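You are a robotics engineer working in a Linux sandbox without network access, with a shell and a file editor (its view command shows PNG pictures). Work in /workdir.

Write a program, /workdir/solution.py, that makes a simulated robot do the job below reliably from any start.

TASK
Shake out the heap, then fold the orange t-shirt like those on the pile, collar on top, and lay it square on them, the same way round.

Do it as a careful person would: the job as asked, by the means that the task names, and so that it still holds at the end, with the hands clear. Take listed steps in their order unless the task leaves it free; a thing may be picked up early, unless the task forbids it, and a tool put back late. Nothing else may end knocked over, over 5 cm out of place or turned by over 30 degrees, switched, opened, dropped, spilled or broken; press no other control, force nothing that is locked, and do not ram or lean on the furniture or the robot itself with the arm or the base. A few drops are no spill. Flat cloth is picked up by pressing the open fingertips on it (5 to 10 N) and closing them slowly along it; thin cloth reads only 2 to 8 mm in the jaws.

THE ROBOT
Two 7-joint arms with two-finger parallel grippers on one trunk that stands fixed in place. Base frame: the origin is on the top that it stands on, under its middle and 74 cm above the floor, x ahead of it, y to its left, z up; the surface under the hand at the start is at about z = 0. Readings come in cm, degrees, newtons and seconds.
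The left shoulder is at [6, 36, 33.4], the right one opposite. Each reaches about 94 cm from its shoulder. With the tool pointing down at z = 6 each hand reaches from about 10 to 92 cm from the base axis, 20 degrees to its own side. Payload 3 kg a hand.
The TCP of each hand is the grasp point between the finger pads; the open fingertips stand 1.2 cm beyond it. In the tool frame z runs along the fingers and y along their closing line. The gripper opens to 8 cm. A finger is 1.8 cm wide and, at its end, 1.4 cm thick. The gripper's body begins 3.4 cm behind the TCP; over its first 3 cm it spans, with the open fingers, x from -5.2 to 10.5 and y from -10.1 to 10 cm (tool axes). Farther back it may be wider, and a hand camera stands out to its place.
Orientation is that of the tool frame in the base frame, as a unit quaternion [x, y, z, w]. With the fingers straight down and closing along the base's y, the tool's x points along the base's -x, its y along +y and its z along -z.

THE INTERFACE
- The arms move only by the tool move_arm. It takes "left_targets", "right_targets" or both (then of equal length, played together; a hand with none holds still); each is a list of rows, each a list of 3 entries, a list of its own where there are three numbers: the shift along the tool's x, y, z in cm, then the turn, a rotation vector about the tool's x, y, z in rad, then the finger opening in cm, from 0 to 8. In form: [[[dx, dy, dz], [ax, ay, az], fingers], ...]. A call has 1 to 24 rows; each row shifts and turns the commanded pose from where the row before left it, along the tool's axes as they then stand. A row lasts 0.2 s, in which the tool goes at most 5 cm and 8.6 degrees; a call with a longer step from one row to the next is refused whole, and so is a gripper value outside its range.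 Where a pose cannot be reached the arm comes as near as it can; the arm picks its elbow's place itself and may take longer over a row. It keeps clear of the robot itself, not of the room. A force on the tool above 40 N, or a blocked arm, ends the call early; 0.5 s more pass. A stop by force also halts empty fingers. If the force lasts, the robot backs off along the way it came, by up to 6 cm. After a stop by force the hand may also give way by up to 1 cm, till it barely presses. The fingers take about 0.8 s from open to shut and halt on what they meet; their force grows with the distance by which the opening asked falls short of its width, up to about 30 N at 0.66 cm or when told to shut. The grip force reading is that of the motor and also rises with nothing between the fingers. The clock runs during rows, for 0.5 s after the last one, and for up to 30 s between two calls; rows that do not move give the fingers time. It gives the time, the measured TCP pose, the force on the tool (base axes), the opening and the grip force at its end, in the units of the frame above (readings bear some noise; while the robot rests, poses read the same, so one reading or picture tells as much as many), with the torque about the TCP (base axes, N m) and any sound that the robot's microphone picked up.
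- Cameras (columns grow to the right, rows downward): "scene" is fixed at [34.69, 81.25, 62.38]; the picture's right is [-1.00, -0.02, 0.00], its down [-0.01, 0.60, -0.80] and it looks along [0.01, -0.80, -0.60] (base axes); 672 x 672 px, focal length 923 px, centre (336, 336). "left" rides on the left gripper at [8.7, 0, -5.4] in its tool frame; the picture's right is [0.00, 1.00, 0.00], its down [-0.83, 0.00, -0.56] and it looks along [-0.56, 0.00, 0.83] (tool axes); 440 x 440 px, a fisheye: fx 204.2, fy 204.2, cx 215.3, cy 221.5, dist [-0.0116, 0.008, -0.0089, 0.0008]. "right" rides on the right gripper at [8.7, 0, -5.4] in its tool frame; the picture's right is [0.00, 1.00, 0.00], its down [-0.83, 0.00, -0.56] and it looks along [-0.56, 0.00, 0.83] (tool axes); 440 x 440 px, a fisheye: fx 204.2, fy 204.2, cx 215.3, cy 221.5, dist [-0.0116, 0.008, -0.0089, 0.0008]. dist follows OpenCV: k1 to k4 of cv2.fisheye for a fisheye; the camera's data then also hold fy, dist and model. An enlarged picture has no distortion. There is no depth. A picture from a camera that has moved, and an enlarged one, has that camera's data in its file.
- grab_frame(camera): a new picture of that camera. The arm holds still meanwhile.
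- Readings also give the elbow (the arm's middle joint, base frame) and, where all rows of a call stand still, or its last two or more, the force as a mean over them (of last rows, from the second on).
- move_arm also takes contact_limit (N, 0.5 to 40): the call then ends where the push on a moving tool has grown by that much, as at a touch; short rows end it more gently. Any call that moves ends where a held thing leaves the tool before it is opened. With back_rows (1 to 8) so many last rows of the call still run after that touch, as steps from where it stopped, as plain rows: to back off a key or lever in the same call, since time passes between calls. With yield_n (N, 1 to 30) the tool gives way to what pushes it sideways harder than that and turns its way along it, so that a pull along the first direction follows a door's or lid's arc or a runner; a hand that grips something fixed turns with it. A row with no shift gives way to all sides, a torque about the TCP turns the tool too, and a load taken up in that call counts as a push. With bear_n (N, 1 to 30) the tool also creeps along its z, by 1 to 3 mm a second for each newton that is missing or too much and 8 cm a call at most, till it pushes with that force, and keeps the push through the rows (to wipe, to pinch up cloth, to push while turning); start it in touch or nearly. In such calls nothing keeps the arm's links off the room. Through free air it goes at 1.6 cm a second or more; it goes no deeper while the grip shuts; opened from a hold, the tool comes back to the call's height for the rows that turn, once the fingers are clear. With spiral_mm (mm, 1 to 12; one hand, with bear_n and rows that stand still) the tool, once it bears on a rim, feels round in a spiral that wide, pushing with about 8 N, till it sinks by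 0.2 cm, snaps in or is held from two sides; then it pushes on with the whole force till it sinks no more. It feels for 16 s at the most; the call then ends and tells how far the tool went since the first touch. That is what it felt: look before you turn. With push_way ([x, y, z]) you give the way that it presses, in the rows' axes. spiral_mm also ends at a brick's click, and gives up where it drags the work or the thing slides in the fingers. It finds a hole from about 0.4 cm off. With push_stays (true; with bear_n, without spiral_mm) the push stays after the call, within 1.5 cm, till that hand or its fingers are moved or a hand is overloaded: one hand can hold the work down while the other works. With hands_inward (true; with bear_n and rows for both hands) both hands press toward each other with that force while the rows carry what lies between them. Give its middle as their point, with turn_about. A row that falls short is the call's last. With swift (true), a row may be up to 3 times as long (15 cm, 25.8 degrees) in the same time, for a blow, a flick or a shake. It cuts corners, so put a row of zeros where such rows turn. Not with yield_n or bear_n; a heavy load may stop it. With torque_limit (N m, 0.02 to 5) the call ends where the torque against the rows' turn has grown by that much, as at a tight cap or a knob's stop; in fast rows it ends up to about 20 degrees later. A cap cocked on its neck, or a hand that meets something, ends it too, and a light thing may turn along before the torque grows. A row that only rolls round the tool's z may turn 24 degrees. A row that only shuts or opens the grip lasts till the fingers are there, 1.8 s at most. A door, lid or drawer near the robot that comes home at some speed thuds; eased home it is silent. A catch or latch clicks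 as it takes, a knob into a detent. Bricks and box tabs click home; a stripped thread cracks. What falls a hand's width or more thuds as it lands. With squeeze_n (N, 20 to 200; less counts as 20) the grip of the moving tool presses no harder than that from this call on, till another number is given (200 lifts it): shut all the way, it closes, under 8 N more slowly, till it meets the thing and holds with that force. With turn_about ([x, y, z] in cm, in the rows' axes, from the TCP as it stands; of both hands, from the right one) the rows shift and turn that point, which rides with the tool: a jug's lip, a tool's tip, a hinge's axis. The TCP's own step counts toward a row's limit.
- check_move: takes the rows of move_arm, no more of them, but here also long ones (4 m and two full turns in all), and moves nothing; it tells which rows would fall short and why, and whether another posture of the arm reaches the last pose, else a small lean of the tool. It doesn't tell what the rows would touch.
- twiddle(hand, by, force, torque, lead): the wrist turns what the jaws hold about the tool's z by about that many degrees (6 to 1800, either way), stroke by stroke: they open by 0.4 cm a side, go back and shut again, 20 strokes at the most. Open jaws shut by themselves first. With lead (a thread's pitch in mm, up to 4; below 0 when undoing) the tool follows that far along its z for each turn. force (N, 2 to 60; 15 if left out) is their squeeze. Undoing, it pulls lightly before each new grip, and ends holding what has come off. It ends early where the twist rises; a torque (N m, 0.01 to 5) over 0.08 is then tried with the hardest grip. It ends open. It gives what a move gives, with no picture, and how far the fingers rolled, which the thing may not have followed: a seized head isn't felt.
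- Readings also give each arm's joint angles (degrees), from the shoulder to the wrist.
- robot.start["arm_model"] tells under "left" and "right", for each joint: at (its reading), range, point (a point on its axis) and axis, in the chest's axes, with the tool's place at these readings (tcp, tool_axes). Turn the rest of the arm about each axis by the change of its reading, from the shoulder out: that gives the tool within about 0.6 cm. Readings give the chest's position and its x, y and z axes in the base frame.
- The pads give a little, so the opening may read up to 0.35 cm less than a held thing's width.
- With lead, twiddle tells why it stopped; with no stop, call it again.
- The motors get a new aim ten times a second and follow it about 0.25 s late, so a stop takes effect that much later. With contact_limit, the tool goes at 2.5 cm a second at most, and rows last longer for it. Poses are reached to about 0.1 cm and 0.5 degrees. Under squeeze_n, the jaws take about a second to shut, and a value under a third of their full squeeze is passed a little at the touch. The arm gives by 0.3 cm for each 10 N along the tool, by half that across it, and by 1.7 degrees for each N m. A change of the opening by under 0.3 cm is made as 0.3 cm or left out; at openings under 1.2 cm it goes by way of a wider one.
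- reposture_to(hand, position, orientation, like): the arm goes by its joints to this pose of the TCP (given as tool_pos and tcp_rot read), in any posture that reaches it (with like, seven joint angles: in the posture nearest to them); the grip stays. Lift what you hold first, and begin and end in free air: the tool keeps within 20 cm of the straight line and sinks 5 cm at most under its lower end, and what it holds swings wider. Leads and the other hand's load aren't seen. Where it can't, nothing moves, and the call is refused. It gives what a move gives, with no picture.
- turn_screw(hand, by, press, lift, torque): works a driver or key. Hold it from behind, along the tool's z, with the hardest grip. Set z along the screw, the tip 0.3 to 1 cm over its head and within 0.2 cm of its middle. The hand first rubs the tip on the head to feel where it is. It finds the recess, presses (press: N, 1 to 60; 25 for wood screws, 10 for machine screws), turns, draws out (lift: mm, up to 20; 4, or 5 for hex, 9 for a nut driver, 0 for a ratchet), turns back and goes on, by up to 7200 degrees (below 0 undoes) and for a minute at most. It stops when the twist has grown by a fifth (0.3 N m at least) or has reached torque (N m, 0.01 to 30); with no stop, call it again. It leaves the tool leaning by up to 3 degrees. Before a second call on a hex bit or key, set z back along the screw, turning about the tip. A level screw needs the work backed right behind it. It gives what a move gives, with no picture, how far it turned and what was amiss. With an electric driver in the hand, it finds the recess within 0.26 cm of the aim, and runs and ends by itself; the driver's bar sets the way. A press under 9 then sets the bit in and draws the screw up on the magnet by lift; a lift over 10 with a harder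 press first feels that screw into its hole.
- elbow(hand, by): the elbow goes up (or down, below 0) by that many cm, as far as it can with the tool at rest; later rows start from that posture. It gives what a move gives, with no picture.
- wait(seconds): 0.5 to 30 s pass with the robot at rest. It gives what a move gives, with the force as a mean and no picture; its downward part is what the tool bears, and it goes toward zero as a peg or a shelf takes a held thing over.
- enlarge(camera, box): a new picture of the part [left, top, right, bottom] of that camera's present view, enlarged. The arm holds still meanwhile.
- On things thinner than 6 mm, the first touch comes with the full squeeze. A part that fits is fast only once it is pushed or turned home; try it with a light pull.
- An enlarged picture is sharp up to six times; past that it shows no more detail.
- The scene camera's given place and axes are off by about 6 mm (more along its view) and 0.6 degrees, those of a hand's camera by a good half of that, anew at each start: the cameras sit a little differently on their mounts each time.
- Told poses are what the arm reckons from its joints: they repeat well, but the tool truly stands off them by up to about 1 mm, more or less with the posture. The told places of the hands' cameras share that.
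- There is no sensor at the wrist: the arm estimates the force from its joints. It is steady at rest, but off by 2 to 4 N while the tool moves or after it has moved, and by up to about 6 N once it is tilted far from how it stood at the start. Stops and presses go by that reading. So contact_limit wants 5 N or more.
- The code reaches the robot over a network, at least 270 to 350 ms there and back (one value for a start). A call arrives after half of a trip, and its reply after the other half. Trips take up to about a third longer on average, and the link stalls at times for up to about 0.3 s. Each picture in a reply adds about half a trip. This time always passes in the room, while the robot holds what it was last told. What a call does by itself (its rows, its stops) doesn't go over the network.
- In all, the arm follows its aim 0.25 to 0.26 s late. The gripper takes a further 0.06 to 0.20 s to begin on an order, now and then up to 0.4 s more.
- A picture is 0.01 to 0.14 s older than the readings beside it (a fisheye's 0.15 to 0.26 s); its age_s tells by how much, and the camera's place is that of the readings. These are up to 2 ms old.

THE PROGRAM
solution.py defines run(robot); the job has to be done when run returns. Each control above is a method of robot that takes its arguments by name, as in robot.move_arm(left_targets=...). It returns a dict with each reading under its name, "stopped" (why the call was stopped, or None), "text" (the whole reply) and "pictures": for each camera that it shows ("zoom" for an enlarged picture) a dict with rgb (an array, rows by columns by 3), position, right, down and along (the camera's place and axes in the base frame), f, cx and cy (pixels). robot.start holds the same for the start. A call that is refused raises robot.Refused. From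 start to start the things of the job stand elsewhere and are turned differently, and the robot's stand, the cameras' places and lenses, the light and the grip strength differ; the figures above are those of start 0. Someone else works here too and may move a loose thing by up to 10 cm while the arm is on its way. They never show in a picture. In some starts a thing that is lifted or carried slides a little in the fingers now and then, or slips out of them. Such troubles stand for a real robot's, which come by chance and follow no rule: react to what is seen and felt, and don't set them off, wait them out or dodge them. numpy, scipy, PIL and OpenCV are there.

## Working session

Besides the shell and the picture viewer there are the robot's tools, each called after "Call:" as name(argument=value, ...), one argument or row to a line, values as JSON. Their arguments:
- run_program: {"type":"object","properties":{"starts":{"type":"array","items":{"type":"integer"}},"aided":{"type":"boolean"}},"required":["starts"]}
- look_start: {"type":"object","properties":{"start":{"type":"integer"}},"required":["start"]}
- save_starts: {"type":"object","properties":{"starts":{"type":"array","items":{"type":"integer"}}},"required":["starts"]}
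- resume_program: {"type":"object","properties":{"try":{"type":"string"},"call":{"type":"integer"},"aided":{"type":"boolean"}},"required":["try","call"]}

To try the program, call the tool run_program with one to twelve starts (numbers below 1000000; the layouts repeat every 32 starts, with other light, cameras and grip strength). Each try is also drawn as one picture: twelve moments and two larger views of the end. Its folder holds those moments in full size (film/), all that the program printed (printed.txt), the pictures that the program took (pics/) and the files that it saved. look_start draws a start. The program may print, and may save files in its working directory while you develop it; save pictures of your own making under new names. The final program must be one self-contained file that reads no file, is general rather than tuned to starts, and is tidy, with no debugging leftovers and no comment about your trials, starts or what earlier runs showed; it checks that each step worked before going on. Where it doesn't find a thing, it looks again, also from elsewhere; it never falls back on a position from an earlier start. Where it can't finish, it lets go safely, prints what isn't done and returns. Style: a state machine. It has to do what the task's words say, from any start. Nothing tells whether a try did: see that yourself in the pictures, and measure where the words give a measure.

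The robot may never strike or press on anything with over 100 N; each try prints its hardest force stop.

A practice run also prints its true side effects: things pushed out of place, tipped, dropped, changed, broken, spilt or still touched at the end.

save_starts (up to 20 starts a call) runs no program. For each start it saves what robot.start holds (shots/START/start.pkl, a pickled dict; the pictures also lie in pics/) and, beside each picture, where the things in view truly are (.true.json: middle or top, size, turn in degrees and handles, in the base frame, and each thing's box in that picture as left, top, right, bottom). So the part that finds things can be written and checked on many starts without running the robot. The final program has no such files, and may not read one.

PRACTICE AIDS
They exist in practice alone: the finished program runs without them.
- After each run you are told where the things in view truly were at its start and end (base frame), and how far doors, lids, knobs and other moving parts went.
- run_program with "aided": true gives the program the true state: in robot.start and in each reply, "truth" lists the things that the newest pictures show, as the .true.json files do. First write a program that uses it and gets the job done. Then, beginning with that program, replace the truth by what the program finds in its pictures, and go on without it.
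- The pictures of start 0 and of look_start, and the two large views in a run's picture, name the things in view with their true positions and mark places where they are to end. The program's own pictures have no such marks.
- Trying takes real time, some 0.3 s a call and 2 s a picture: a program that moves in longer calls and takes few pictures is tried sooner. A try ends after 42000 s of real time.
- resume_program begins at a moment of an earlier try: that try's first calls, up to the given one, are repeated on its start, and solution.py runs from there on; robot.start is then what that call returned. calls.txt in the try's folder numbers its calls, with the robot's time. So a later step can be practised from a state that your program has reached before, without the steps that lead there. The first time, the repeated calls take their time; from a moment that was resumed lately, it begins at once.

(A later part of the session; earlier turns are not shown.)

```bash
cd /workdir; cat src/d_task.py
```

```text
# ---------------------------------------------------------------- the job

PRESS_HEIGHT = 2.3
EDGE_BITE = 1.0         # how far inside an edge the open jaws are centred
EDGE_DRIFT = 1.6        # their shift while closing, which keeps the finger on the cloth still
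PILE_RIM = 0.7          # the lower shirts stand out of the top one by this much
TIME_FOR_FRESH_STARTS = 650.0
TIME_LIMIT = 1000.0
HEM_SKEW = 45.0
SHAKE_BY_HEM = True


def closing_along(way):
    """The yaw at which the fingers close along this direction."""
    return bearing(way) - 90


def turns_of(yaws):
    """Every way round that the hands can be turned with their fingers closing along the same lines."""
    choices = [[wrapped(yaw, 180) + half_turn for half_turn in (-180, 0, 180)] for yaw in yaws.values()]
    return [dict(zip(yaws, choice)) for choice in product(*choices)]


def pair(x, y, z, span, yaws):
    """A step with the closed hands side by side, span apart."""
    return {h: Aim(vec(x, y + SIDE[h] * span / 2, z), yaws[h], 0.0) for h in HANDS}


def arc(starts, ends, count, rise=0.75):
    """Steps that swing held cloth over a fold line, from the start aims to the end aims."""
    steps = []
    for angle in np.pi * np.arange(1, count + 1) / count:
        step = {}
        for hand, end in ends.items():
            chord = end.place - starts[hand].place
            place = starts[hand].place + chord * (1 - np.cos(angle)) / 2
            step[hand] = end.to(place + [0, 0, rise * np.linalg.norm(chord) / 2 * np.sin(angle)])
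        steps.append(step)
    return steps


class Job:
    """The state machine: each state is a method that returns the next state's name.

    Every state that handles the shirt is followed by one that looks at the outcome and chooses the next.
    """
    LOOKING_STATES = ("survey", "inspect", "inspect_sides", "inspect_packet", "check")

    def __init__(self, robot):
        self.arms = Arms(robot)
        self.room = self.arms.room
        self.table_colours = {hand: PlanView(robot.start["pictures"][hand], 0, (22, 48, -10, 50)).table_colour
                              for hand in HANDS}
        self.start_picture = robot.start["pictures"]["right"]
        self.shirt_near = vec(38, 28)
        self.shirt = self.ends = self.hem = self.spread = self.packet = self.handle = self.side = None
        self.history = []       # the steps carried out since the shirt was last hung up by one corner
        self.trail = []         # the way that the hands have come with the cloth
        self.last_look = "survey"
        self.troubles = 0
        self.left_to_do = "the shirt is not shaken out, folded or laid on the pile"

    # ------------------------------------------------------------ looking

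    def view(self, hand, picture, height, box=None):
        box = box or (2, self.room.wall - 0.5, self.room.right + 0.5, self.room.left - 0.5)
        return PlanView(picture, height, box, self.table_colours[hand])

    def lookout(self, over):
        return Aim(vec(np.clip(over[0] + 4, 34, self.room.wall - 13), over[1], 38), 0.0, 8.0, (10.0, 0.0))

    def out_of_the_way(self, hand, ys):
        """Where a hand waits while the other one works at these distances to the left."""
        y = SIDE[hand] * max(np.max(SIDE[hand] * np.asarray(ys)) + 29, 20)
        return self.lookout((32, np.clip(y, self.room.right + 14, self.room.left - 4)))

    def go_look(self, hand, over):
        """Takes one camera over a place, and the other hand out of its way."""
        y = np.clip(over[1], self.room.right + 16, self.room.left - 14)
        goal = {hand: self.lookout((over[0], y)), OTHER[hand]: self.out_of_the_way(OTHER[hand], y)}
        if any(np.linalg.norm(goal[h].place - self.arms.place(h)) > 3 or abs(self.arms.aims[h].yaw) > 5
               for h in HANDS):
            self.travel(goal)

    def travel(self, goal):
        """Moves empty hands through the air; when their ways cross, one after the other."""
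        here = self.arms.aims
        clear = {h: here[h].to(at(here[h].place, max(here[h].place[2], 13))) for h in HANDS}
        over = {h: aim.to(at(aim.place, max(aim.place[2], 13))) for h, aim in goal.items()}
        routes = [[clear, over]]
        routes += [[clear, {first: over[first]}, over] for first in HANDS]
        routes += [[clear, {first: over[first].to(over[first].place + [0, 14 * SIDE[first], 8])},
                    {OTHER[first]: over[OTHER[first]]}, over] for first in HANDS]
        least = self.room.effort([clear, over])
        efforts = []
        for route in routes:
            efforts.append(self.room.effort(self.arms.track(route, 8.0)[1:]))
            if efforts[-1] < least + 6:
                break
        self.arms.move(routes[int(np.argmin(efforts))])
        self.arms.raise_elbows()

    def orange_things(self, hand, picture, height):
        view = self.view(hand, picture, height)
        shapes = view.blobs(view.orange() | view.yellow(), 60)
        return [shape for shape in shapes
                if shape.area > 220 or all(np.linalg.norm(shape.centre - pot) > 9 for pot in self.room.pots)]

    def find_shirt(self, height=0.6):
        """The shirt's outline, seen from straight above."""
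        places = [self.shirt_near, vec(36, 30), vec(36, 0), vec(36, -32), vec(56, 10)]
        centred = False
        while places:
            over = places.pop(0)
            hand = "left" if over[1] > -12 else "right"
            self.go_look(hand, over)
            shapes = self.orange_things(hand, self.arms.picture(hand), height)
            if not shapes:
                continue
            self.shirt_near = shapes[0].centre
            if not centred and np.linalg.norm(self.lookout(self.shirt_near).place - self.arms.place(hand)) > 7:
                places.insert(0, self.shirt_near)
                centred = True
                continue
            rim = shapes[0].outline[::8]
            rim = rim + 2.5 * (rim - self.shirt_near) / np.linalg.norm(rim - self.shirt_near, axis=1)[:, None]
            picture = self.arms.picture(hand, np.c_[rim, np.full(len(rim), height)])
            self.shirt = (self.orange_things(hand, picture, height) or shapes)[0]
            return self.shirt
        raise Trouble("the orange shirt is nowhere to be seen")

    def find_pile(self):
        """Measures the pile and notes the pots beside it."""
        known = [self.room.pile.centre] if self.room.pile else []
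        for over in known + [vec(34, -32), vec(50, -40), vec(30, -15), vec(36, 20)]:
            hand = "right" if over[1] < 10 else "left"
            self.go_look(hand, over)
            picture = self.arms.picture(hand)
            pile = find_pile(self.view(hand, picture, PILE_HEIGHT - 0.2))
            if pile:
                self.room.pile = pile
                tops = self.view(hand, picture, POT_HEIGHT - 2)
                self.room.pots = [shape.centre for shape in tops.blobs(tops.orange(), 50)
                                  if shape.area < 220 and shape.centre[1] < pile.centre[1]]
                return pile
        raise Trouble("the pile is nowhere to be seen")

    def pile_edge(self, near=0.0, far=200.0):
        """How far to the left the pile reaches between these distances from the robot."""
        pile = self.room.pile
        side = np.array([pile.place(a * pile.length, b * pile.width)
                         for a in np.linspace(-0.52, 0.52, 15) for b in np.linspace(-0.5, 0.56, 9)])
        return max(side[(side[:, 0] > near) & (side[:, 0] < far), 1], default=-60.0)

    def side_outline(self, side):
        """The outline as distances down from the collar and out to the left or right side."""
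        down, aside = self.spread.local(self.shirt.outline)
        return down, SIDE[side] * aside

    def cuff(self, side):
        """The outermost point of that side's sleeve, as distances down and out."""
        down, aside = self.side_outline(side)
        index = np.argmax(aside - 0.12 * (down - 14) ** 2)
        return down[index], aside[index]

    def fold_line(self, side, down):
        """How far from the middle a side is folded. The lower half is narrower, to stay hidden."""
        narrowing = np.interp(down, [CUFF_DOWN, SHIRT_LENGTH], [0.1, 0.9]) + 0.3 * (side == "right")
        return self.room.pile.width / 2 - narrowing

    def overhangs(self, side):
        """The outermost points of the sleeve's part and the hem's part, where these lie beyond the fold line."""
        down, aside = self.side_outline(side)
        beyond = aside - self.fold_line(side, down)
        lowest = min(self.spread.length - 2.2, self.room.wall - 7 - self.spread.top[0])
        parts = {"sleeve": (down < ARMPIT_DOWN, beyond - 0.12 * (down - 14) ** 2),
                 "hem": ((down >= ARMPIT_DOWN + 3) & (down <= lowest), beyond + 0.25 * down)}
        marks = {}
        for name, (part, score) in parts.items():
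            part = part & (beyond > 2.2)
            if part.any():
                index = np.flatnonzero(part)[score[part].argmax()]
                marks[name] = down[index], aside[index]
        return marks

    # ------------------------------------------------------------ handling

    def with_idle_hand(self, plan):
        """A plan (a list of steps) completed by a waiting place for the hand that it doesn't use."""
        idle = {OTHER[h]: self.out_of_the_way(OTHER[h], [step[h].place[1] for step in plan])
                for h in plan[0] if OTHER[h] not in plan[0]}
        return [{**step, **idle} for step in plan]

    def easiest(self, plans, drawbacks=None):
        """The plan that strains the arms least; after trouble, the runners-up get their turn."""
        efforts = np.array([self.room.effort(self.with_idle_hand(plan)) for plan in plans])
        if not plans or efforts.min() >= IMPOSSIBLE:
            raise Trouble("the hands have no room to take the shirt there")
        efforts += [sum(abs(aim.yaw) for aim in plan[0].values()) / 200 for plan in plans]
        efforts += drawbacks or 0
        good = [index for index in np.argsort(efforts) if efforts[index] < efforts.min() + 15]
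        return plans[good[self.troubles % len(good)]]

    def take(self, plan, **options):
        """Pinches the cloth at a plan's first step, and makes sure that every hand has some."""
        self.travel(self.with_idle_hand(plan)[0])
        gaps = self.arms.pinch(plan[0], **options)
        if min(gaps.values()) < 0.08:
            raise Trouble("a pinch came up empty")
        self.trail = [{h: self.arms.aims[h].to(self.arms.place(h) + [0, 0, 1]) for h in plan[0]}]

    def carry(self, steps, **options):
        """Moves with the cloth held, and makes sure that it is still held."""
        hands = list(self.trail[0])
        self.trail += [{h: step[h] for h in hands} for step in steps]
        self.arms.move(steps, **options)
        if any(self.arms.gap(hand) < 0.05 for hand in hands):
            raise Trouble("the cloth slipped out of the fingers")

    def let_go(self, hands, opening=3.0):
        held = {h: replace(self.arms.aims[h], lean=tuple(self.arms.lean(h))) for h in hands}
        self.trail = []
        self.arms.move([{**{h: aim.to(aim.place + [0, 0, rise], gap=opening) for h, aim in held.items()}, "rows": rows}
                        for rise, rows in ((0.2, 3), (0.5, 2), (5, 2))]
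                       + [{h: aim.to(aim.place + [0, 2 * SIDE[h], 10], gap=opening) for h, aim in held.items()}])

    def shake(self):
        held = {hand: self.arms.aims[hand] for hand in self.trail[0]}
        jerks = [{h: aim.to(aim.place - [0, 0, dip]) for h, aim in held.items()} for dip in (9, 9, 0, 0) * 2]
        self.arms.move(jerks, speed=12.0, keep_lean=True, swift=True)

    def start_afresh(self, handle):
        """Has the shirt hung up again by the corner near this place."""
        self.handle = handle
        self.left_to_do = "the shirt is not folded or laid on the pile"
        return "hang"

    # ------------------------------------------------------------ states: shaking out

    def survey(self):
        """Finds the walls, the table's edge and the pile."""
        x, y, _ = self.start_picture["position"]
        self.room.wall = table_end(self.view("right", self.start_picture, 0, (x - 5, 110, y - 15, y + 15)),
                                   0, 1) or self.room.wall
        self.go_look("right", (32, -30))
        left, right = (self.arms.picture(hand) for hand in HANDS)
        self.room.wall = table_end(self.view("right", right, 0, (25, 110, -22, 8)), 0, 1) or self.room.wall
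        self.room.left = table_end(self.view("left", left, 0, (16, 45, 20, 100)), 1, 1) or self.room.left
        self.room.right = -100.0
        beyond_pile = self.find_pile().corners()[:, 1].min() - 3
        self.room.right = table_end(self.view("right", right, 0, (14, 45, -100, beyond_pile)), 1, -1) or -60.0
        shapes = self.orange_things("left", left, 3.0)
        if shapes:
            self.shirt_near = shapes[0].centre
        return "inspect"

    def inspect(self):
        """Looks how the shirt lies, and chooses what brings it nearer to lying flat with its back up."""
        shirt = self.find_shirt()
        if not self.history:
            return "hang"
        self.hem = next((hem for hem in find_hems(shirt) if hem.error < 5.0), None)
        if self.hem and self.hem.up[0] > -0.7:
            return "turn_over"
        guess = Spread(self.hem.middle, -self.hem.up) if self.hem else Spread(shirt.centre, vec(1, 0))
        self.spread = spread = fit_spread(shirt, guess, dict.fromkeys(HANDS, SHIRT_HALF_WIDTH))
        if self.hem or (self.history[-1] == "turn_over" and spread.misfit < 2.0):
            if shows_print(shirt):
                return self.start_afresh(spread.place(CUFF_DOWN, CUFF_ASIDE))
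            sleeves_show = min(self.cuff(side)[1] for side in HANDS) > SHIRT_HALF_WIDTH + 0.8
            lays = self.history.count("turn_over")
            if spread.misfit < 1.3 + 0.2 * lays and abs(bearing(spread.down)) < 12 and (sleeves_show or lays > 2):
                return "inspect_sides"
            if lays <= 3:
                self.hem = self.hem or Hem(spread.place(spread.length, 0), -spread.down, 2 * SHIRT_HALF_WIDTH, 0.0)
                return "turn_over"
        self.ends = far_ends(shirt) if self.history[-1] == "hang" else next_ends(shirt)
        if np.linalg.norm(self.ends[0] - self.ends[1]) > 30 and self.history.count("shake_open") < 4:
            return "shake_open"
        return self.start_afresh(far_ends(shirt)[0])

    def hang(self):
        """Lifts the shirt by one corner, shakes it, and draws it out along the table."""
        x, end = min(38.0, self.room.wall - 14), max(-18.0, self.pile_edge(24, 48) + 6)
        corners = flaps(self.shirt)
        if self.handle is not None:
            corners.sort(key=lambda flap: np.linalg.norm(flap[0] - self.handle))
        plans, drawbacks = [], []
        for rank, (corner, along, inward) in enumerate(corners[:3]):
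< truncated lines 291-307 >
...()
        self.carry([{h: aim.to(aim.place + [0, 2, -12]) for h, aim in hanging.items()},
                    {h: aim.to(aim.place + [0, 2, 6]) for h, aim in drawn_out.items()}, drawn_out])
        self.let_go(drawn_out)
        self.shirt_near = vec(x, end + 22)
        return "inspect"

    def shake_open(self):
        """Holds the shirt up by two ends, shakes it open, and lays it down away from the robot."""
        ends = dict(zip(HANDS, self.ends))
        inward = {h: self.shirt.inward(ends[h]) for h in HANDS}
        grips = {h: ends[h] + 2.4 * inward[h] for h in HANDS}
        span = min(np.linalg.norm(grips["left"] - grips["right"]) + 0.5, 2 * CUFF_ASIDE - 2)
        turns = {h: wrapped(-SIDE[h] * 90 - bearing(inward[h])) for h in HANDS}
        y = max(0.0, self.pile_edge() + 19)
        far = min(60.0, self.room.wall - 11)

        def plan_for(yaws, near):
            after = {h: yaws[h] + turns[h] for h in HANDS}
            lay = [(max(near + 5, 32), 50), (near, 35), (far, max(near + 33 - far, 7)), (far, 7)]
            return ([{h: Aim(at(grips[h], PRESS_HEIGHT), yaws[h], 4.0, exact=True) for h in HANDS}]
                    + [pair(x, y, z, span, after) for x, z in lay])

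        choices = list(product(turns_of({h: bearing(inward[h]) for h in HANDS}), (0, 3, 6)))
        plan = self.easiest([plan_for(yaws, np.clip(far - 24, 18, 31) + more) for yaws, more in choices],
                            [3 * more for _, more in choices])
        self.take(plan)
        self.carry([{h: aim.to(at(aim.place, 20), gap=0.0) for h, aim in plan[0].items()}, plan[1]])
        self.shake()
        self.carry(plan[2:])
        self.let_go(HANDS)
        self.shirt_near = vec((plan[2]["left"].place[0] + far) / 2 + 2, y)
        return "inspect"

    def turn_over(self):
        """Holds the shirt up by the hem's corners, and lays it back up with the collar toward the robot."""
        up, across = self.hem.up, leftward(left_of(self.hem.up))
        skew = heading(HEM_SKEW)
        inward = {h: skew[1] * up - SIDE[h] * skew[0] * across for h in HANDS}
        grips = {}
        for hand in HANDS:
            ideal = self.hem.middle + SIDE[hand] * self.hem.width / 2 * across
            corner = self.shirt.outline[np.argmin(np.linalg.norm(self.shirt.outline - ideal, axis=1))]
            grips[hand] = corner + 1.3 * inward[hand] + 1.2 * (HEM_SKEW < 20) * up
        span = np.linalg.norm(grips["left"] - grips["right"]) - 2 * EDGE_DRIFT * skew[0] + 0.6
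        turn = wrapped(90 - bearing(across))
        hang = SHIRT_LENGTH - 2.5
        limit = self.room.wall - 8.5

        def plan_for(yaws, top):
            after = {h: yaws[h] + turn for h in HANDS}
            y = max(0.0, self.pile_edge() + 19, self.pile_edge(top + 8, top + 22) + 26)
            spare = max(top + hang - limit, 0)
            lay = [(32, 54), (top, hang + 4.5), (top + 4, hang - 3.5), (top + 20, hang - 19.5)]
            lay += [(top + hang - spare, spare + 2.6), (top + hang - spare - max(spare - 5, 0), 2.6)]
            return ([{h: Aim(at(grips[h], PRESS_HEIGHT), yaws[h], 3.5, exact=True) for h in HANDS}]
                    + [pair(x, y, z, span, after) for x, z in lay])

        choices = list(product(turns_of({h: closing_along(inward[h]) for h in HANDS}), (0, 2, 4, 6)))
        plan = self.easiest([plan_for(yaws, np.clip(limit - hang, 11, 20) + more) for yaws, more in choices],
                            [5 * more for _, more in choices])
        self.take(plan, drift={h: EDGE_DRIFT * inward[h] for h in HANDS})
        self.carry([{h: self.arms.aims[h].to(at(self.arms.place(h)[:2] + 6 * up, 22)) for h in HANDS}, plan[1]])
        if SHAKE_BY_HEM:
            self.shake()
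        self.carry([plan[2], {**plan[2], "rows": 3}], speed=3.5)
        self.carry(plan[3:], speed=3.8)
        self.let_go(HANDS)
        self.shirt_near = np.mean([plan[k][h].place[:2] for k in (2, -1) for h in HANDS], 0)
        self.left_to_do = "the shirt is not folded or laid on the pile"
        return "inspect"

    # ------------------------------------------------------------ states: folding

    def inspect_sides(self):
        """Looks at the shirt lying back up, and chooses the next sleeve to smooth or the next fold to make."""
        since_laid = list(takewhile(lambda step: step not in ("hang", "shake_open", "turn_over"), self.history[::-1]))
        folds = {side: since_laid.count(f"fold_side {side}") for side in HANDS}
        shirt = self.find_shirt(0.6 + 0.15 * sum(map(bool, folds.values())))
        self.spread = spread = fit_spread(shirt, self.spread, {
            side: self.fold_line(side, ARMPIT_DOWN) + 0.2 if folds[side] else SHIRT_HALF_WIDTH for side in HANDS})
        shoulder = spread.place(4, -SHIRT_HALF_WIDTH)
        if spread.length < 31 or abs(bearing(spread.down)) > 20 or self.troubles > 3:
            return self.start_afresh(shoulder)
        if not any(folds.values()):
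            for self.side in HANDS:
                if self.cuff(self.side)[1] < CUFF_ASIDE - 2.2 and f"pull_sleeve {self.side}" not in since_laid:
                    return "pull_sleeve"
        for self.side in HANDS:
            if self.overhangs(self.side):
                return "fold_side" if folds[self.side] < 4 else self.start_afresh(shoulder)
        return "fold_hem" if spread.misfit < 2.0 else self.start_afresh(shoulder)

    def edge_plans(self, hands, moves):
        """Plans for taking points of the chosen side's edge to new distances from the middle."""
        side, spread = SIDE[self.side], self.spread
        yaw = closing_along(left_of(spread.down))
        return [[{h: Aim(at(spread.place(down, side * (aside - EDGE_BITE)), PRESS_HEIGHT), yaws[h], 3.5, exact=True)
                  for h, (down, aside, _) in zip(hands, moves)},
                 {h: Aim(at(spread.place(down, side * goal), 2.5), yaws[h], 0.0)
                  for h, (down, _, goal) in zip(hands, moves)}]
                for yaws in turns_of(dict.fromkeys(hands, yaw))]

    def move_edge(self, moves, rise):
        """Moves one or two points of the chosen side's edge; with two, the second is the nearer one to the hem."""
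        crews = [(OTHER[self.side], self.side)] if len(moves) == 2 else [(hand,) for hand in HANDS]
        plan = self.easiest([plan for hands in crews for plan in self.edge_plans(hands, moves)])
        self.take(plan, drift=dict.fromkeys(plan[0], -EDGE_DRIFT * SIDE[self.side] * left_of(self.spread.down)))
        self.carry(arc(self.arms.aims, plan[1], 8, rise))
        self.let_go(plan[0])
        self.shirt_near = self.spread.place(self.spread.length / 2, 0)
        return "inspect_sides"

    def pull_sleeve(self):
        """Draws a sleeve that is tucked in out to its place."""
        down, aside = self.cuff(self.side)
        return self.move_edge([(down, aside, CUFF_ASIDE + 1.0 - EDGE_BITE - EDGE_DRIFT)], 0.9)

    def fold_side(self):
        """Folds whatever lies beyond one side's fold line onto the back."""
        moves = []
        for down, aside in self.overhangs(self.side).values():
            line, held = self.fold_line(self.side, down), aside - EDGE_BITE - EDGE_DRIFT
            moves.append((down, aside, min(2 * line - held, line - 3)))
        return self.move_edge(moves, 0.75)

    def fold_hem(self):
        """Takes the strip by its two folded edges near the hem, and folds the lower half up over the back."""
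        spread = self.spread
        down, aside = spread.local(self.shirt.outline)
        outward = {h: SIDE[h] * left_of(spread.down) for h in HANDS}

        def plan_for(yaws, grip_down):
            edges = {h: np.max(SIDE[h] * aside[np.abs(down - grip_down) < 1.0]) for h in HANDS}
            end_down = 2 * self.room.pile.length + 6.4 - grip_down
            end_aside = min(sum(edges.values()), self.room.pile.width) / 2 - 1.9
            return [{h: Aim(at(spread.place(grip_down, SIDE[h] * (edges[h] - 0.9)), 2.7), yaws[h], 3.5,
                            tuple(10 * outward[h]), exact=True) for h in HANDS},
                    {h: Aim(at(spread.place(end_down, SIDE[h] * end_aside), 4.2), yaws[h], 0.0,
                            tuple(10 * outward[h] + 15 * spread.down)) for h in HANDS}]

        lowest = min(spread.length - 2.8, self.room.wall - 8 - spread.top[0])
        choices = [(yaws, less) for skew, less in product((-42, 42), (0, 1.5, 3))
                   for yaws in turns_of(dict.fromkeys(HANDS, bearing(spread.down) + skew))]
        plan = self.easiest([plan_for(yaws, lowest - less) for yaws, less in choices],
                            [3 * less for _, less in choices])
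        closing = heading(plan[0]["left"].yaw + 90)
        self.take(plan, drift={h: -EDGE_DRIFT * closing * np.sign(closing @ outward[h]) for h in HANDS})
        self.carry(arc(self.arms.aims, plan[1], 14), speed=4.0)
        self.let_go(HANDS, 2.5)
        self.shirt_near = spread.place(self.room.pile.length / 2, 0)
        self.left_to_do = "the shirt is folded but not laid on the pile"
        return "inspect_packet"

    # ------------------------------------------------------------ states: laying it on the pile

    def inspect_packet(self):
        """Measures the pile once more, and the folded shirt lying face down."""
        pile = self.find_pile()
        shirt = self.find_shirt(1.3)
        self.packet = packet = box_around(shirt, -self.spread.down)
        if packet.length > 31:
            return "inspect_sides"
        if (abs(packet.length - pile.length - PILE_RIM) < 3 and abs(packet.width - pile.width) < 3.5
                and packet.excess(shirt.outline) < 3 and self.troubles <= 3):
            return "stack"
        return self.start_afresh(packet.place(packet.length / 2, packet.width / 2))

    def stack(self):
        """Lifts the folded shirt by its fold, and lays it on the pile collar first, which turns its front up."""
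        packet, pile = self.packet, self.room.pile
        floor = PILE_HEIGHT * pile.covers(packet.centre)
        span, hang = 13.4, packet.length - 0.5
        across = leftward(left_of(packet.forward))
        turn = wrapped(bearing(pile.forward) - bearing(packet.forward), 180)

        def over_pile(ahead, z, yaws):
            places = {h: pile.place(ahead - pile.length / 2, SIDE[h] * span / 2) for h in HANDS}
            reach = np.linalg.norm(places["left"] - self.room.shoulders["left"][:2])
            cramped = max(places["left"][0] - self.room.wall + 8, places["right"][0] - self.room.wall + 8,
                          1.3 * (reach - 88), 0)
            return {h: Aim(at(places[h] - cramped * pile.forward, PILE_HEIGHT + z), yaws[h] + turn, 0.0,
                           tuple(8 * SIDE[h] * left_of(pile.forward))) for h in HANDS}

        def plan_for(yaws, early):
            fold = packet.place(1.2 - packet.length / 2, 0)
            grips = {h: Aim(at(fold + SIDE[h] * span / 2 * across, floor + 3.0), yaws[h], 6.0,
                            tuple(8 * SIDE[h] * across - (5 if floor else 10) * packet.forward), exact=True)
                     for h in HANDS}
            lay = [(hang + 3.5, hang + 4), (hang + 3.0, hang + 1), (hang - 1, hang - 2.5), (hang - 9, hang - 10.5),
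                   (6.0 + early, 5.5 + early), (3.3 + early, 3.2 + early)]
            return [grips] + [over_pile(ahead, z, yaws) for ahead, z in lay]

        choices = list(product(turns_of(dict.fromkeys(HANDS, closing_along(packet.forward))), (0, 1.3, 2.6, 4)))
        plan = self.easiest([plan_for(*choice) for choice in choices], [5 * early for _, early in choices])
        self.take(plan, drift=dict.fromkeys(HANDS, 2.6 * packet.forward), force=9.5)
        self.carry([{h: aim.to(at(aim.place[:2] + back * packet.forward, z), gap=0.0, lean=tuple(8 * SIDE[h] * across))
                     for h, aim in plan[0].items()}
                    for back, z in ((4, floor + 10), (9, floor + 19), (6, PILE_HEIGHT + hang + 3))] + [plan[1]], speed=4.0)
        self.carry(plan[2:], speed=3.0)
        self.let_go(HANDS, 3.5)
        self.shirt_near = pile.centre
        return "check"

    def check(self):
        """Compares the laid shirt with the pile under it."""
        pile = self.room.pile
        shirt = self.find_shirt(PILE_HEIGHT + 1.8)
        self.packet = laid = box_around(shirt, pile.forward)
        sizes = vec(laid.length - pile.length, laid.width - pile.width) - PILE_RIM
        edges = np.abs(pile.local(laid.centre)) + np.abs(sizes) / 2
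        askew = abs(wrapped(bearing(laid.forward) - bearing(pile.forward)))
        neat = shows_print(shirt) and np.abs(sizes).max() < 2.5 and laid.excess(shirt.outline) < 1.5
        if neat and edges.max() < 2.3 and askew < 8:
            self.left_to_do = None
            return "done"
        self.left_to_do = "the shirt does not lie neat and square on the pile"
        if neat and self.history.count("stack") < 3:
            return "stack"
        if self.arms.readings["time_s"] > TIME_FOR_FRESH_STARTS:
            return "done"
        return self.start_afresh(laid.place(laid.length / 2, -laid.width / 2))

    # ------------------------------------------------------------ states: trouble

    def recover(self):
        """Takes whatever is still held back the way it came, lets go, and has the shirt looked at again."""
        trail, self.trail = self.trail, []
        if trail and any(self.arms.gap(hand) > 0.05 for hand in trail[0]):
            reached = np.argmin([sum(np.linalg.norm(aim.place - self.arms.place(h)) for h, aim in step.items())
                                 for step in trail])
            self.arms.move(trail[max(reached - 1, 0)::-1])
        busy = [hand for hand in HANDS if self.arms.gap(hand) < 2.5 or self.arms.place(hand)[2] < 10]
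        if busy:
            self.let_go(busy)
        return self.last_look

    def give_up(self):
        """Opens the hands where they are and lifts them clear."""
        for hand in HANDS:
            with suppress(Trouble):
                self.let_go([hand])
        return "done"

    def run(self, state="survey"):
        while state != "done":
            if state in self.LOOKING_STATES:
                self.last_look = state
                if self.troubles > 12 or (self.arms.readings["time_s"] > TIME_LIMIT and state != "check"):
                    state = "give_up"
            try:
                following = getattr(self, state)()
                if state not in self.LOOKING_STATES and state != "recover":
                    self.history.append(f"{state} {self.side}" if state in ("pull_sleeve", "fold_side") else state)
                    self.troubles = 0
            except Trouble as trouble:
                print(f"{state}: {trouble}")
                self.troubles += 1
                following = "recover" if self.troubles <= 14 else "give_up"
            state = following
        print(f"Not done: {self.left_to_do}." if self.left_to_do else "The shirt lies folded on the pile.")


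def run(robot):
    Job(robot).run()
```

```bash
cd /workdir; sed -n 283,312p src/d_task.py; cat src/b_vision.py
```

```text
    def hang(self):
        """Lifts the shirt by one corner, shakes it, and draws it out along the table."""
        x, end = min(38.0, self.room.wall - 14), max(-18.0, self.pile_edge(24, 48) + 6)
        corners = flaps(self.shirt)
        if self.handle is not None:
            corners.sort(key=lambda flap: np.linalg.norm(flap[0] - self.handle))
        plans, drawbacks = [], []
        for rank, (corner, along, inward) in enumerate(corners[:3]):
            grip = corner + 2.3 * along + 1.3 * inward
            height = PRESS_HEIGHT + PILE_HEIGHT * self.room.pile.covers(grip)
            above = np.maximum(grip + 8 * unit(self.shirt.centre - corner), [32, -100])
            turn = wrapped(90 - bearing(self.shirt.centre - corner))
            for hand, share in product(HANDS, (1, 0)):
                for yaws in turns_of({hand: closing_along(along)}):
                    first, last = yaws[hand], yaws[hand] + share * turn
                    plans.append([{hand: Aim(at(grip, height), first, 3.0, tuple(-15 * inward), exact=True)},
                                  {hand: Aim(at(grip, 22), first, 0.0)}, {hand: Aim(at(above, 55), last, 0.0)},
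                                  {hand: Aim(vec(x, end + 36, 57), last, 0.0)}, {hand: Aim(vec(x, end, 3), last, 0.0)}])
                    drawbacks.append(30 * rank + 6 * (1 - share))
        plan = self.easiest(plans, drawbacks)
        hanging, drawn_out = plan[-2:]
        self.take(plan)
        self.history, self.handle = [], None
        self.carry(plan[1:-1])
        self.shake()
        self.carry([{h: aim.to(aim.place + [0, 2, -12]) for h, aim in hanging.items()},
                    {h: aim.to(aim.place + [0, 2, 6]) for h, aim in drawn_out.items()}, drawn_out])
        self.let_go(drawn_out)
        self.shirt_near = vec(x, end + 22)
        return "inspect"

# ---------------------------------------------------------------- seeing

def project(camera, points):
    """Pixel columns and rows of base-frame points; far outside where they can't be seen."""
    rays = np.asarray(points, float) - camera["position"]
    x, y, z = (rays @ np.asarray(camera[axis]) for axis in ("right", "down", "along"))
    if camera.get("model") == "fisheye":
        radius = np.hypot(x, y) + 1e-9
        angle = np.arctan2(radius, z)
        bent = angle * np.polyval([*camera["dist"][::-1], 1.0], angle ** 2) / radius
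        u, v, unseen = camera["f"] * bent * x, camera["fy"] * bent * y, angle > 1.05
    else:
        depth = np.maximum(z, 1e-6)
        u, v, unseen = camera["f"] * x / depth, camera["f"] * y / depth, z <= 0
    return np.where(unseen, -1e3, u + camera["cx"]), np.where(unseen, -1e3, v + camera["cy"])


class PlanView:
    """A picture redrawn as seen from straight above, true for things at one height.

    Rows run along x, columns along y. Colours are judged against the bare table's.
    """
    SCALE = 6.0

    def __init__(self, picture, height, box, table_colour=None):
        x0, x1, y0, y1 = box
        self.origin = vec(x0, y0)
        self.xs = np.arange(x0, x1, 1 / self.SCALE)
        self.ys = np.arange(y0, y1, 1 / self.SCALE)
        x, y = np.meshgrid(self.xs, self.ys, indexing="ij")
        u, v = project(picture, np.stack([x, y, np.full_like(x, height)], -1))
        rows, columns = picture["rgb"].shape[:2]
        self.seen = (u >= 0) & (v >= 0) & (u <= columns - 1) & (v <= rows - 1)
        self.rgb = cv2.remap(np.ascontiguousarray(picture["rgb"]), u.astype("f4"), v.astype("f4"),
                             cv2.INTER_LINEAR, borderMode=cv2.BORDER_REPLICATE)
        smooth = cv2.GaussianBlur(self.rgb.astype("f4"), (0, 0), 1.0) + 2
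        self.table_colour = np.median(smooth[self.seen], 0) if table_colour is None else table_colour
        self.red, self.green, self.blue = np.moveaxis(np.log(smooth / self.table_colour), -1, 0)

    def orange(self):
        return self.seen & (self.red - self.green > 0.42)

    def yellow(self):
        return self.seen & (self.green - self.blue > 0.55) & (self.red - self.green < 0.42)

    def teal(self):
        return self.seen & (self.green - (self.red + self.blue) / 2 > 0.085) & (self.red < self.green - 0.06)

    def places(self, mask):
        return self.origin + np.argwhere(mask) / self.SCALE

    def pixels(self, places):
        return (np.asarray(places) - self.origin) * self.SCALE

    def blobs(self, mask, least_area):
        """The connected patches of a mask, largest first, without holes or specks."""
        disc = cv2.getStructuringElement(cv2.MORPH_ELLIPSE, (3, 3))
        mask = cv2.morphologyEx(mask.astype("u1"), cv2.MORPH_OPEN, disc)
        mask = cv2.morphologyEx(mask, cv2.MORPH_CLOSE, disc, iterations=2)
        contours, _ = cv2.findContours(mask, cv2.RETR_EXTERNAL, cv2.CHAIN_APPROX_NONE)
        shapes = [Shape(self, contour) for contour in contours
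                  if cv2.contourArea(contour) > least_area * self.SCALE ** 2]
        return sorted(shapes, key=lambda shape: -shape.area)


class Shape:
    """A patch in a plan view, with its outline running anticlockwise in even steps."""
    STEP = 0.25

    def __init__(self, view, contour):
        self.view = view
        self.mask = cv2.drawContours(np.zeros(view.seen.shape, "u1"), [contour], 0, 1, -1) > 0
        self.points = view.places(self.mask)
        self.area = len(self.points) / view.SCALE ** 2
        self.centre = self.points.mean(0)
        line = view.origin + contour[:, 0, ::-1] / view.SCALE
        if cv2.contourArea(line.astype("f4"), oriented=True) < 0:
            line = line[::-1]
        line = ndimage.gaussian_filter1d(line, 1.5, axis=0, mode="wrap")
        line = np.vstack([line, line[:1]])
        run = np.r_[0, np.cumsum(np.linalg.norm(np.diff(line, axis=0), axis=1))]
        even = np.arange(0, run[-1], self.STEP)
        self.outline = np.stack([np.interp(even, run, line[:, k]) for k in (0, 1)], 1)
        inside, outside = ndimage.distance_transform_edt(self.mask), ndimage.distance_transform_edt(~self.mask)
        self.depths = (inside - outside - np.where(self.mask, 0.5, -0.5)) / view.SCALE

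    def depth(self, places):
        """How far inside the outline the places lie (below 0: outside)."""
        pixels = self.view.pixels(places)
        return ndimage.map_coordinates(self.depths, np.atleast_2d(pixels).T, order=1, mode="nearest")

    def along(self, distance):
        """For each outline point, the point that far on along the outline."""
        return np.roll(self.outline, -round(distance / self.STEP), axis=0)

    def turning(self, reach):
        """How sharply the outline bends at each point, judged over that reach; convex is above 0."""
        before, after = self.outline - self.along(-reach), self.along(reach) - self.outline
        cross = before[:, 0] * after[:, 1] - before[:, 1] * after[:, 0]
        return np.degrees(np.arctan2(cross, (before * after).sum(1)))

    def corners(self, reach=3.0, least_turn=45.0):
        """Indices of the outline's convex corners."""
        turning = self.turning(reach)
        peak = ndimage.maximum_filter1d(turning, 2 * round(reach / self.STEP) + 1, mode="wrap")
        return np.flatnonzero((turning >= peak) & (turning > least_turn))

    def inward(self, corner, reach=6.0):
        """The way from a corner into the cloth behind it."""
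        return unit(self.points[np.linalg.norm(self.points - corner, axis=1) < reach].mean(0) - corner)

    def farthest(self, way):
        return self.outline[np.argmax(self.outline @ way)]


def best_pose(cost, pose, reach=1.5):
    """The x, y and angle near this pose at which the cost is least."""
    simplex = np.array(pose) + np.r_[[[0, 0, 0]], np.diag([reach, reach, 2 * reach])]
    return optimize.minimize(cost, pose, method="Nelder-Mead",
                             options={"initial_simplex": simplex, "xatol": 0.02, "fatol": 0.01}).x


@dataclass
class Box:
    """A folded shirt's footprint; forward points to its collar."""
    centre: np.ndarray
    forward: np.ndarray
    length: float
    width: float

    def place(self, ahead, aside):
        return self.centre + ahead * self.forward + aside * left_of(self.forward)

    def local(self, places):
        return (np.asarray(places)[..., :2] - self.centre) @ np.stack([self.forward, left_of(self.forward)], 1)

    def excess(self, places):
        """How far the farthest of these places lies outside the box."""
        return float(np.max(np.abs(self.local(places)) - vec(self.length, self.width) / 2))

    def covers(self, place):
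        return self.excess(place) < 0

    def corners(self):
        return np.array([self.place(a * self.length / 2, b * self.width / 2) for a in (1, -1) for b in (1, -1)])


def box_around(shape, forward):
    """The box round a folded shirt, squared up with its two long sides."""
    forward = unit(forward)
    for _ in range(3):
        axes = np.stack([forward, left_of(forward)], 1)
        ahead, aside = ((shape.outline - shape.centre) @ axes).T
        middle = np.abs(ahead - (ahead.max() + ahead.min()) / 2) < 0.33 * np.ptp(ahead)
        sides = [np.polyfit(ahead[middle & half], aside[middle & half], 1) for half in (aside > 0, aside < 0)]
        (slope_left, left), (slope_right, right) = sides
        forward = unit(forward + (slope_left + slope_right) / 2 * left_of(forward))
    core = np.abs(aside - (left + right) / 2) < 0.4 * (left - right)
    front, back = ahead.max(), np.median(ahead[core & (ahead < 0)])
    centre = shape.centre + axes @ [(front + back) / 2, (left + right) / 2]
    return Box(centre, axes[:, 0], front - back, left - right)


def find_pile(view):
    """The top shirt of the pile. Its collar is at the end where the shoulders cut the corners off."""
    shapes = view.blobs(view.teal(), 250)
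    if not shapes:
        return None
    shape = shapes[0]
    _, (a, b), angle = cv2.minAreaRect(shape.outline.astype("f4"))
    axis = heading(angle if a > b else angle + 90)
    ahead = shape.points @ axis
    if np.sum(ahead > ahead.max() - 1.5) > np.sum(ahead < ahead.min() + 1.5):
        axis = -axis
    box = box_around(shape, axis)
    return box if shape.area > 0.85 * box.length * box.width else None


def table_end(view, axis, way):
    """Where the blue top gives way to wall or floor, going along a base axis (way: 1 or -1)."""
    things = ndimage.binary_dilation(view.orange() | view.teal() | (view.green < -0.9), iterations=4)
    pallor = np.ma.array(2 * (view.red - view.blue) + view.green, mask=things | ~view.seen)
    profile = np.ma.median(pallor, axis=1 - axis).filled(np.nan)[::way]
    places = (view.xs, view.ys)[axis][::way]
    step = np.nan_to_num(profile[10:] - profile[:-10])
    if step.max() < 0.35:
        return None
    first = np.argmax(step > 0.35)
    near = profile[first:first + 22]
    return float(places[first + np.argmax(near > (near[0] + np.nanmedian(near[-6:])) / 2)])


@dataclass
class Hem:
    """A straight, square end as wide as the shirt. up points from it into the shirt."""
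    middle: np.ndarray
    up: np.ndarray
    width: float
    error: float


def find_hems(shape):
    """The outline's ends that look like the hem, best first."""
    outline, hems = shape.outline, []
    corners = shape.corners(3.0, 40)
    for i in corners:
        for j in corners:
            edge = np.roll(outline, -i, axis=0)[:(j - i) % len(outline) + 1]
            if not 24 < np.linalg.norm(edge[-1] - edge[0]) < 35 or len(edge) * Shape.STEP > 40:
                continue
            core = edge[10:-10]
            way = np.linalg.svd(core - core.mean(0), full_matrices=False)[2][0]
            way = way * np.sign(way @ (edge[-1] - edge[0]))
            axes = np.stack([way, left_of(way)], 1)
            steps = np.arange(10, 30)
            first, second = ((outline[k % len(outline)] - core.mean(0)) @ axes for k in (i - steps, j + steps))
            if min(first[-1, 1], second[-1, 1]) < 5.0:
                continue
            low, high = np.median(first[:, 0]), np.median(second[:, 0])
            ends = [core.mean(0) + side * way for side in (low, high)]
            error = (np.abs((core - core.mean(0)) @ axes[:, 1]).max() + np.ptp(first[:, 0]) / 2
                     + np.ptp(second[:, 0]) / 2 + abs(high - low - 2 * SHIRT_HALF_WIDTH) / 2
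                     + np.maximum(-shape.depth(ends) - 0.8, 0).sum())
            hems.append(Hem((ends[0] + ends[1]) / 2, axes[:, 1], high - low, error))
    return sorted(hems, key=lambda hem: hem.error)


@dataclass
class Spread:
    """The shirt lying straight: the middle between its collar's points, and the way to its hem."""
    top: np.ndarray
    down: np.ndarray
    length: float = SHIRT_LENGTH
    misfit: float = 0.0

    def place(self, down, aside):
        return self.top + np.multiply.outer(down, self.down) + np.multiply.outer(aside, left_of(self.down))

    def local(self, places):
        return ((np.asarray(places) - self.top) @ np.stack([self.down, left_of(self.down)], 1)).T


def fit_spread(shape, guess, half_widths):
    """Fits the neckline, the shoulders and the two sides, given how far each side is from the middle."""
    left, right = half_widths["left"], half_widths["right"]
    aside = np.arange(-min(right - 1.5, 9), min(left - 1.5, 9) + 0.1, 0.5)
    neckline = np.interp(np.abs(aside), [0, 3, 5, 6, 13.5], [0.8, 0.55, 0.0, 0.7, 4.3])

    def ends(spread):
        down, across = spread.local(shape.outline)
        down = down[np.abs(across) <= max(5.5, np.abs(across).min())]
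        return down.min(), np.median(down[down >= down.mean()])

    def spread(values):
        return Spread(values[:2], heading(values[2]))

    first, last = ends(guess)
    body = np.linspace(ARMPIT_DOWN, max(last - first - 4, 24), 14)
    marks = np.r_[neckline, body, body], np.r_[aside, 0 * body + left, 0 * body - right]

    def misses(values):
        return np.abs(shape.depth(spread(values).place(*marks)))

    values = best_pose(lambda values: np.log1p((misses(values) / 0.8) ** 2).sum(),
                       [*guess.place(first, 0), bearing(guess.down)])
    found = spread(values)
    return replace(found, length=float(ends(found)[1]), misfit=float(np.percentile(misses(values), 92)))


def shows_print(shape):
    return np.sum(shape.view.yellow() & ndimage.binary_erosion(shape.mask, iterations=4)) > 1.5 * PlanView.SCALE ** 2


def far_ends(shape):
    """The two points of the outline that lie farthest apart, the left one first."""
    hull = cv2.convexHull(shape.outline.astype("f4"))[:, 0].astype(float)
    apart = np.linalg.norm(hull[:, None] - hull[None], axis=2)
    ends = hull[list(np.unravel_index(apart.argmax(), apart.shape))]
    return ends[np.argsort(-ends[:, 1])]


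def next_ends(shape):
    """For a shirt that was laid out askew: the corner that hung lowest, and the held end farther from it."""
    turning = shape.turning(3.0)
    lowest = shape.outline[np.argmax(0.08 * turning - shape.outline[:, 0])]
    held = max((shape.farthest(vec(0.8, side)) for side in (1, -1)), key=lambda end: np.linalg.norm(end - lowest))
    return np.array(sorted([lowest, held], key=lambda end: -end[1]))


def flaps(shape):
    """Sharp corners that stand out of the outline, as cuffs do, best first.

    Each comes with the way along its straighter edge and the way from that edge into the cloth.
    """
    sharpness = np.minimum(shape.turning(2.0), shape.turning(4.0))
    found = []
    for index in shape.corners(2.0, 35):
        corner = shape.outline[index]
        edges = []
        for way in (1, -1):
            run = shape.outline[(index + way * np.arange(2, 28)) % len(shape.outline)]
            along = unit(run[-1] - run[0])
            edges.append((np.abs((run - run[0]) @ left_of(along)).max(), along, way * left_of(along)))
        _, along, inward = min(edges, key=lambda edge: edge[0])
        found.append((sharpness[index] + 3 * np.linalg.norm(corner - shape.centre), corner, along, inward))
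    return [flap[1:] for flap in sorted(found, key=lambda flap: -flap[0])]
```

```bash
cd /workdir; ls tools; cat tools/fk.py; cat tools/hooks.py; cat tools/build.py; cat tools/x_var.py; python3 tools/final.py 021 s=54
```

```text
__pycache__
build.py
data.py
dev.py
final.py
fk.py
geo.py
hooks.py
lay.py
lay2.py
layouts.py
load.py
mock.py
mont.py
raw.py
rows.py
show.py
t_inspect.py
t_survey.py
tops.py
x_pinch.py
x_scene.py
x_self.py
x_stack.py
x_var.py
import numpy as np
from scipy.spatial.transform import Rotation as Ro
def fk(model, q):
    R=np.eye(3); t=np.zeros(3); pts=[]; axs=[]
    for a0,a,p,ax in zip(model['at'],q,model['point'],model['axis']):
        p=np.array(p);ax=np.array(ax)/np.linalg.norm(ax)
        pts.append(R@p+t); axs.append(R@ax)
        Q=Ro.from_rotvec(ax*np.radians(a-a0)).as_matrix()
        t=R@(p-Q@p)+t; R=R@Q
    return np.array(pts)+[0,0,33.4], np.array(axs), R@np.array(model['tcp'])+t+[0,0,33.4], R@np.array(model['tool_axes']).T


# ======== dev hooks
import pickle, os, re, sys, time, copy
np.set_printoptions(precision=1, suppress=True, linewidth=200)
CFG = __CFG__
START = int(re.search(r'start(\d+)', os.getcwd()).group(1))
class Spy:
    def __init__(s, robot, n):
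        s.r = robot; s.start = robot.start; s.Refused = robot.Refused; s.n = n; s.pics = []; s.tag = ''; s.t = 0; s.truth = None
    def __getattr__(s, name):
        def call(**kw):
            s.n += 1
            r = getattr(s.r, name)(**kw)
            s.t = r.get('time_s', s.t)
            for k, p in r.get('pictures', {}).items():
                s.truth = r.get('truth'); s.pics.append(dict(p, tag=s.tag, truth=s.truth, call=s.n, cam=kw.get('camera'), zoom=k == 'zoom'))
            if 'left_tool_pos' in r:
                extra = [k for k in r if 'short' in k or 'reach' in k or 'clear' in k or 'sound' in k or 'heard' in k]
                f = lambda v: ','.join('%.1f' % x for x in v)
                A = getattr(s, 'arms', None)
                open('log.txt', 'a').write(f"{s.n} {s.tag} {name} t={s.t} n={len(kw.get('left_targets') or kw.get('right_targets') or [])} " + ' '.join(
                    f"{h[0].upper()}({f(r[h+'_tool_pos'])}) g{r[h+'_finger_gap']} Fz{r[h+'_contact_force'][2]} J({','.join('%.0f'%x for x in r[h+'_joint angles'][:6])})" for h in HANDS)
                    + f" {r['stopped'] or ''} {[(k, r[k]) for k in extra] or ''}\n")
            return r
        return call
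def say(*a):
    open('notes.txt', 'a').write(' '.join(str(x) for x in a) + '\n')
def shirt_truth(spy):
    for t in spy.truth or []:
        if t['name'].startswith('orange'): return t
class Stop(Exception): pass
def run(robot):
    res = CFG.get('resume')
    if res:
        d = pickle.load(open(f'/workdir/runs/{res[0]}/state{res[1]}.pkl', 'rb'))
        spy = Spy(robot, res[1]); now = robot.start; spy.start = d.pop('start'); job = Job(spy)
        first = d.pop('state'); job.arms.readings = d.pop('readings'); job.arms.aims = d.pop('aims'); job.room.__dict__.update(d.pop('room')); job.__dict__.update(thaw(d))
        job.room.pile = thaw(job.room.pile); job.arms.aims = thaw(job.arms.aims); first = CFG.get('first', first)
    else:
        spy = Spy(robot, 0); job = Job(spy); first = None
    t0 = time.time(); trail = []
    def wrap(name):
        inner = getattr(job, name)
        def state():
            spy.tag = name
            d = {k: freeze(v) for k, v in job.__dict__.items() if k not in ('arms', 'room') and not callable(v)}
            d.update(start=spy.start, state=name, readings=job.arms.readings, aims=freeze(job.arms.aims), room=freeze(job.room.__dict__))
            pickle.dump(d, open(f'state{spy.n}.pkl', 'wb'))
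            trail.append(f'{name}@{spy.n}')
            say('==', name, 'call', spy.n, 't', spy.t, 'real %.0f' % (time.time() - t0))
            if name in CFG.get('stop', ()) or sum(t.startswith(name + '@') for t in trail) > CFG.get('limit', {}).get(name, 99) or time.time() - t0 > CFG.get('real', 1e9): raise Stop
            try: return inner()
            except Trouble as e: say('   TROUBLE', e); raise
            finally:
                pickle.dump(spy.pics, open('pics.pkl', 'wb'))
                for k in ('ends', 'hem', 'spread', 'packet'):
                    if getattr(job, k, None) is not None and repr(getattr(job, k)) != seen.get(k): seen[k] = repr(getattr(job, k)); say('  ', k, re.sub(r'(\.\d\d)\d+', r'\1', seen[k]).replace('array', '').replace('np.float64', ''))
                t = shirt_truth(spy)
                if name == 'inspect_sides': say('   cuffs', [np.array(job.cuff(h)) for h in HANDS], 'over', [{k: np.array(v) for k, v in job.overhangs(h).items()} for h in HANDS])
                if name in ('inspect_packet', 'check') and job.packet: say('   excess %.1f' % job.packet.excess(job.shirt.outline), 'off', job.room.pile.local(job.packet.centre), 'turn %.1f' % (bearing(job.packet.forward) - bearing(job.room.pile.forward)), 'pile %.1f %.1f' % (job.room.pile.length, job.room.pile.width))
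                if t: say('   open', t['lies_open'], 'top', t['top_z'])
        setattr(job, name, state)
    seen = {}
    for name in STATES: wrap(name)
    if 'setup' in globals(): setup(job, spy)
    try: job.run(first) if first else job.run()
    except Stop: pass
    print(' '.join(trail), 't', spy.t, 'real %.0f' % (time.time() - t0))
def freeze(v):
    if isinstance(v, dict): return {k: freeze(x) for k, x in v.items()}
    if type(v).__name__ == 'PlanView': return ('obj', 'PlanView', dict(origin=v.origin))
    if type(v).__name__ == 'Shape': return ('obj', 'Shape', freeze({k: (x.astype('f4') if k == 'depths' else x) for k, x in v.__dict__.items() if k not in ('mask',)}))
    if type(v).__name__ in ( 'Box', 'Aim', 'Hem', 'Spread'): return ('obj', type(v).__name__, freeze(v.__dict__))
    if isinstance(v, list): return [freeze(x) for x in v]
    return v
def thaw(v):
    if isinstance(v, dict): return {k: thaw(x) for k, x in v.items()}
    if isinstance(v, list): return [thaw(x) for x in v]
    if isinstance(v, tuple) and len(v) == 3 and isinstance(v[0], str) and v[0] == 'obj':
        o = object.__new__(globals()[v[1]]); o.__dict__.update(thaw(v[2])); return o
    return v
STATES = ['survey', 'inspect', 'hang', 'shake_open', 'turn_over', 'inspect_sides', 'pull_sleeve', 'fold_side', 'fold_hem', 'inspect_packet', 'stack', 'check', 'recover', 'give_up']
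import glob,sys
# build.py final | build.py "dict(stop=[..],resume=('013_start0',24))" [extra.py]
src=''.join(open(f).read() for f in sorted(glob.glob('/workdir/src/[a-z]_*.py')))
if sys.argv[1]!='final':
    src+=open('/workdir/tools/hooks.py').read().replace('__CFG__',sys.argv[1])
    for f in sys.argv[2:]: src+=open(f).read()
open('/workdir/solution.py','w').write(src);compile(src,'s','exec');print(len(src.split('\n')),'lines')
VAR = {35:(45,1),41:(0,1),43:(45,0),61:(0,0),62:(45,1),32:(0,1),39:(45,0),46:(0,0),48:(45,1),54:(0,1),38:(45,0),50:(45,1)}
HEM_SKEW, SHAKE_BY_HEM = VAR.get(START, (45, 1))
(1728, 1620, 3)
```

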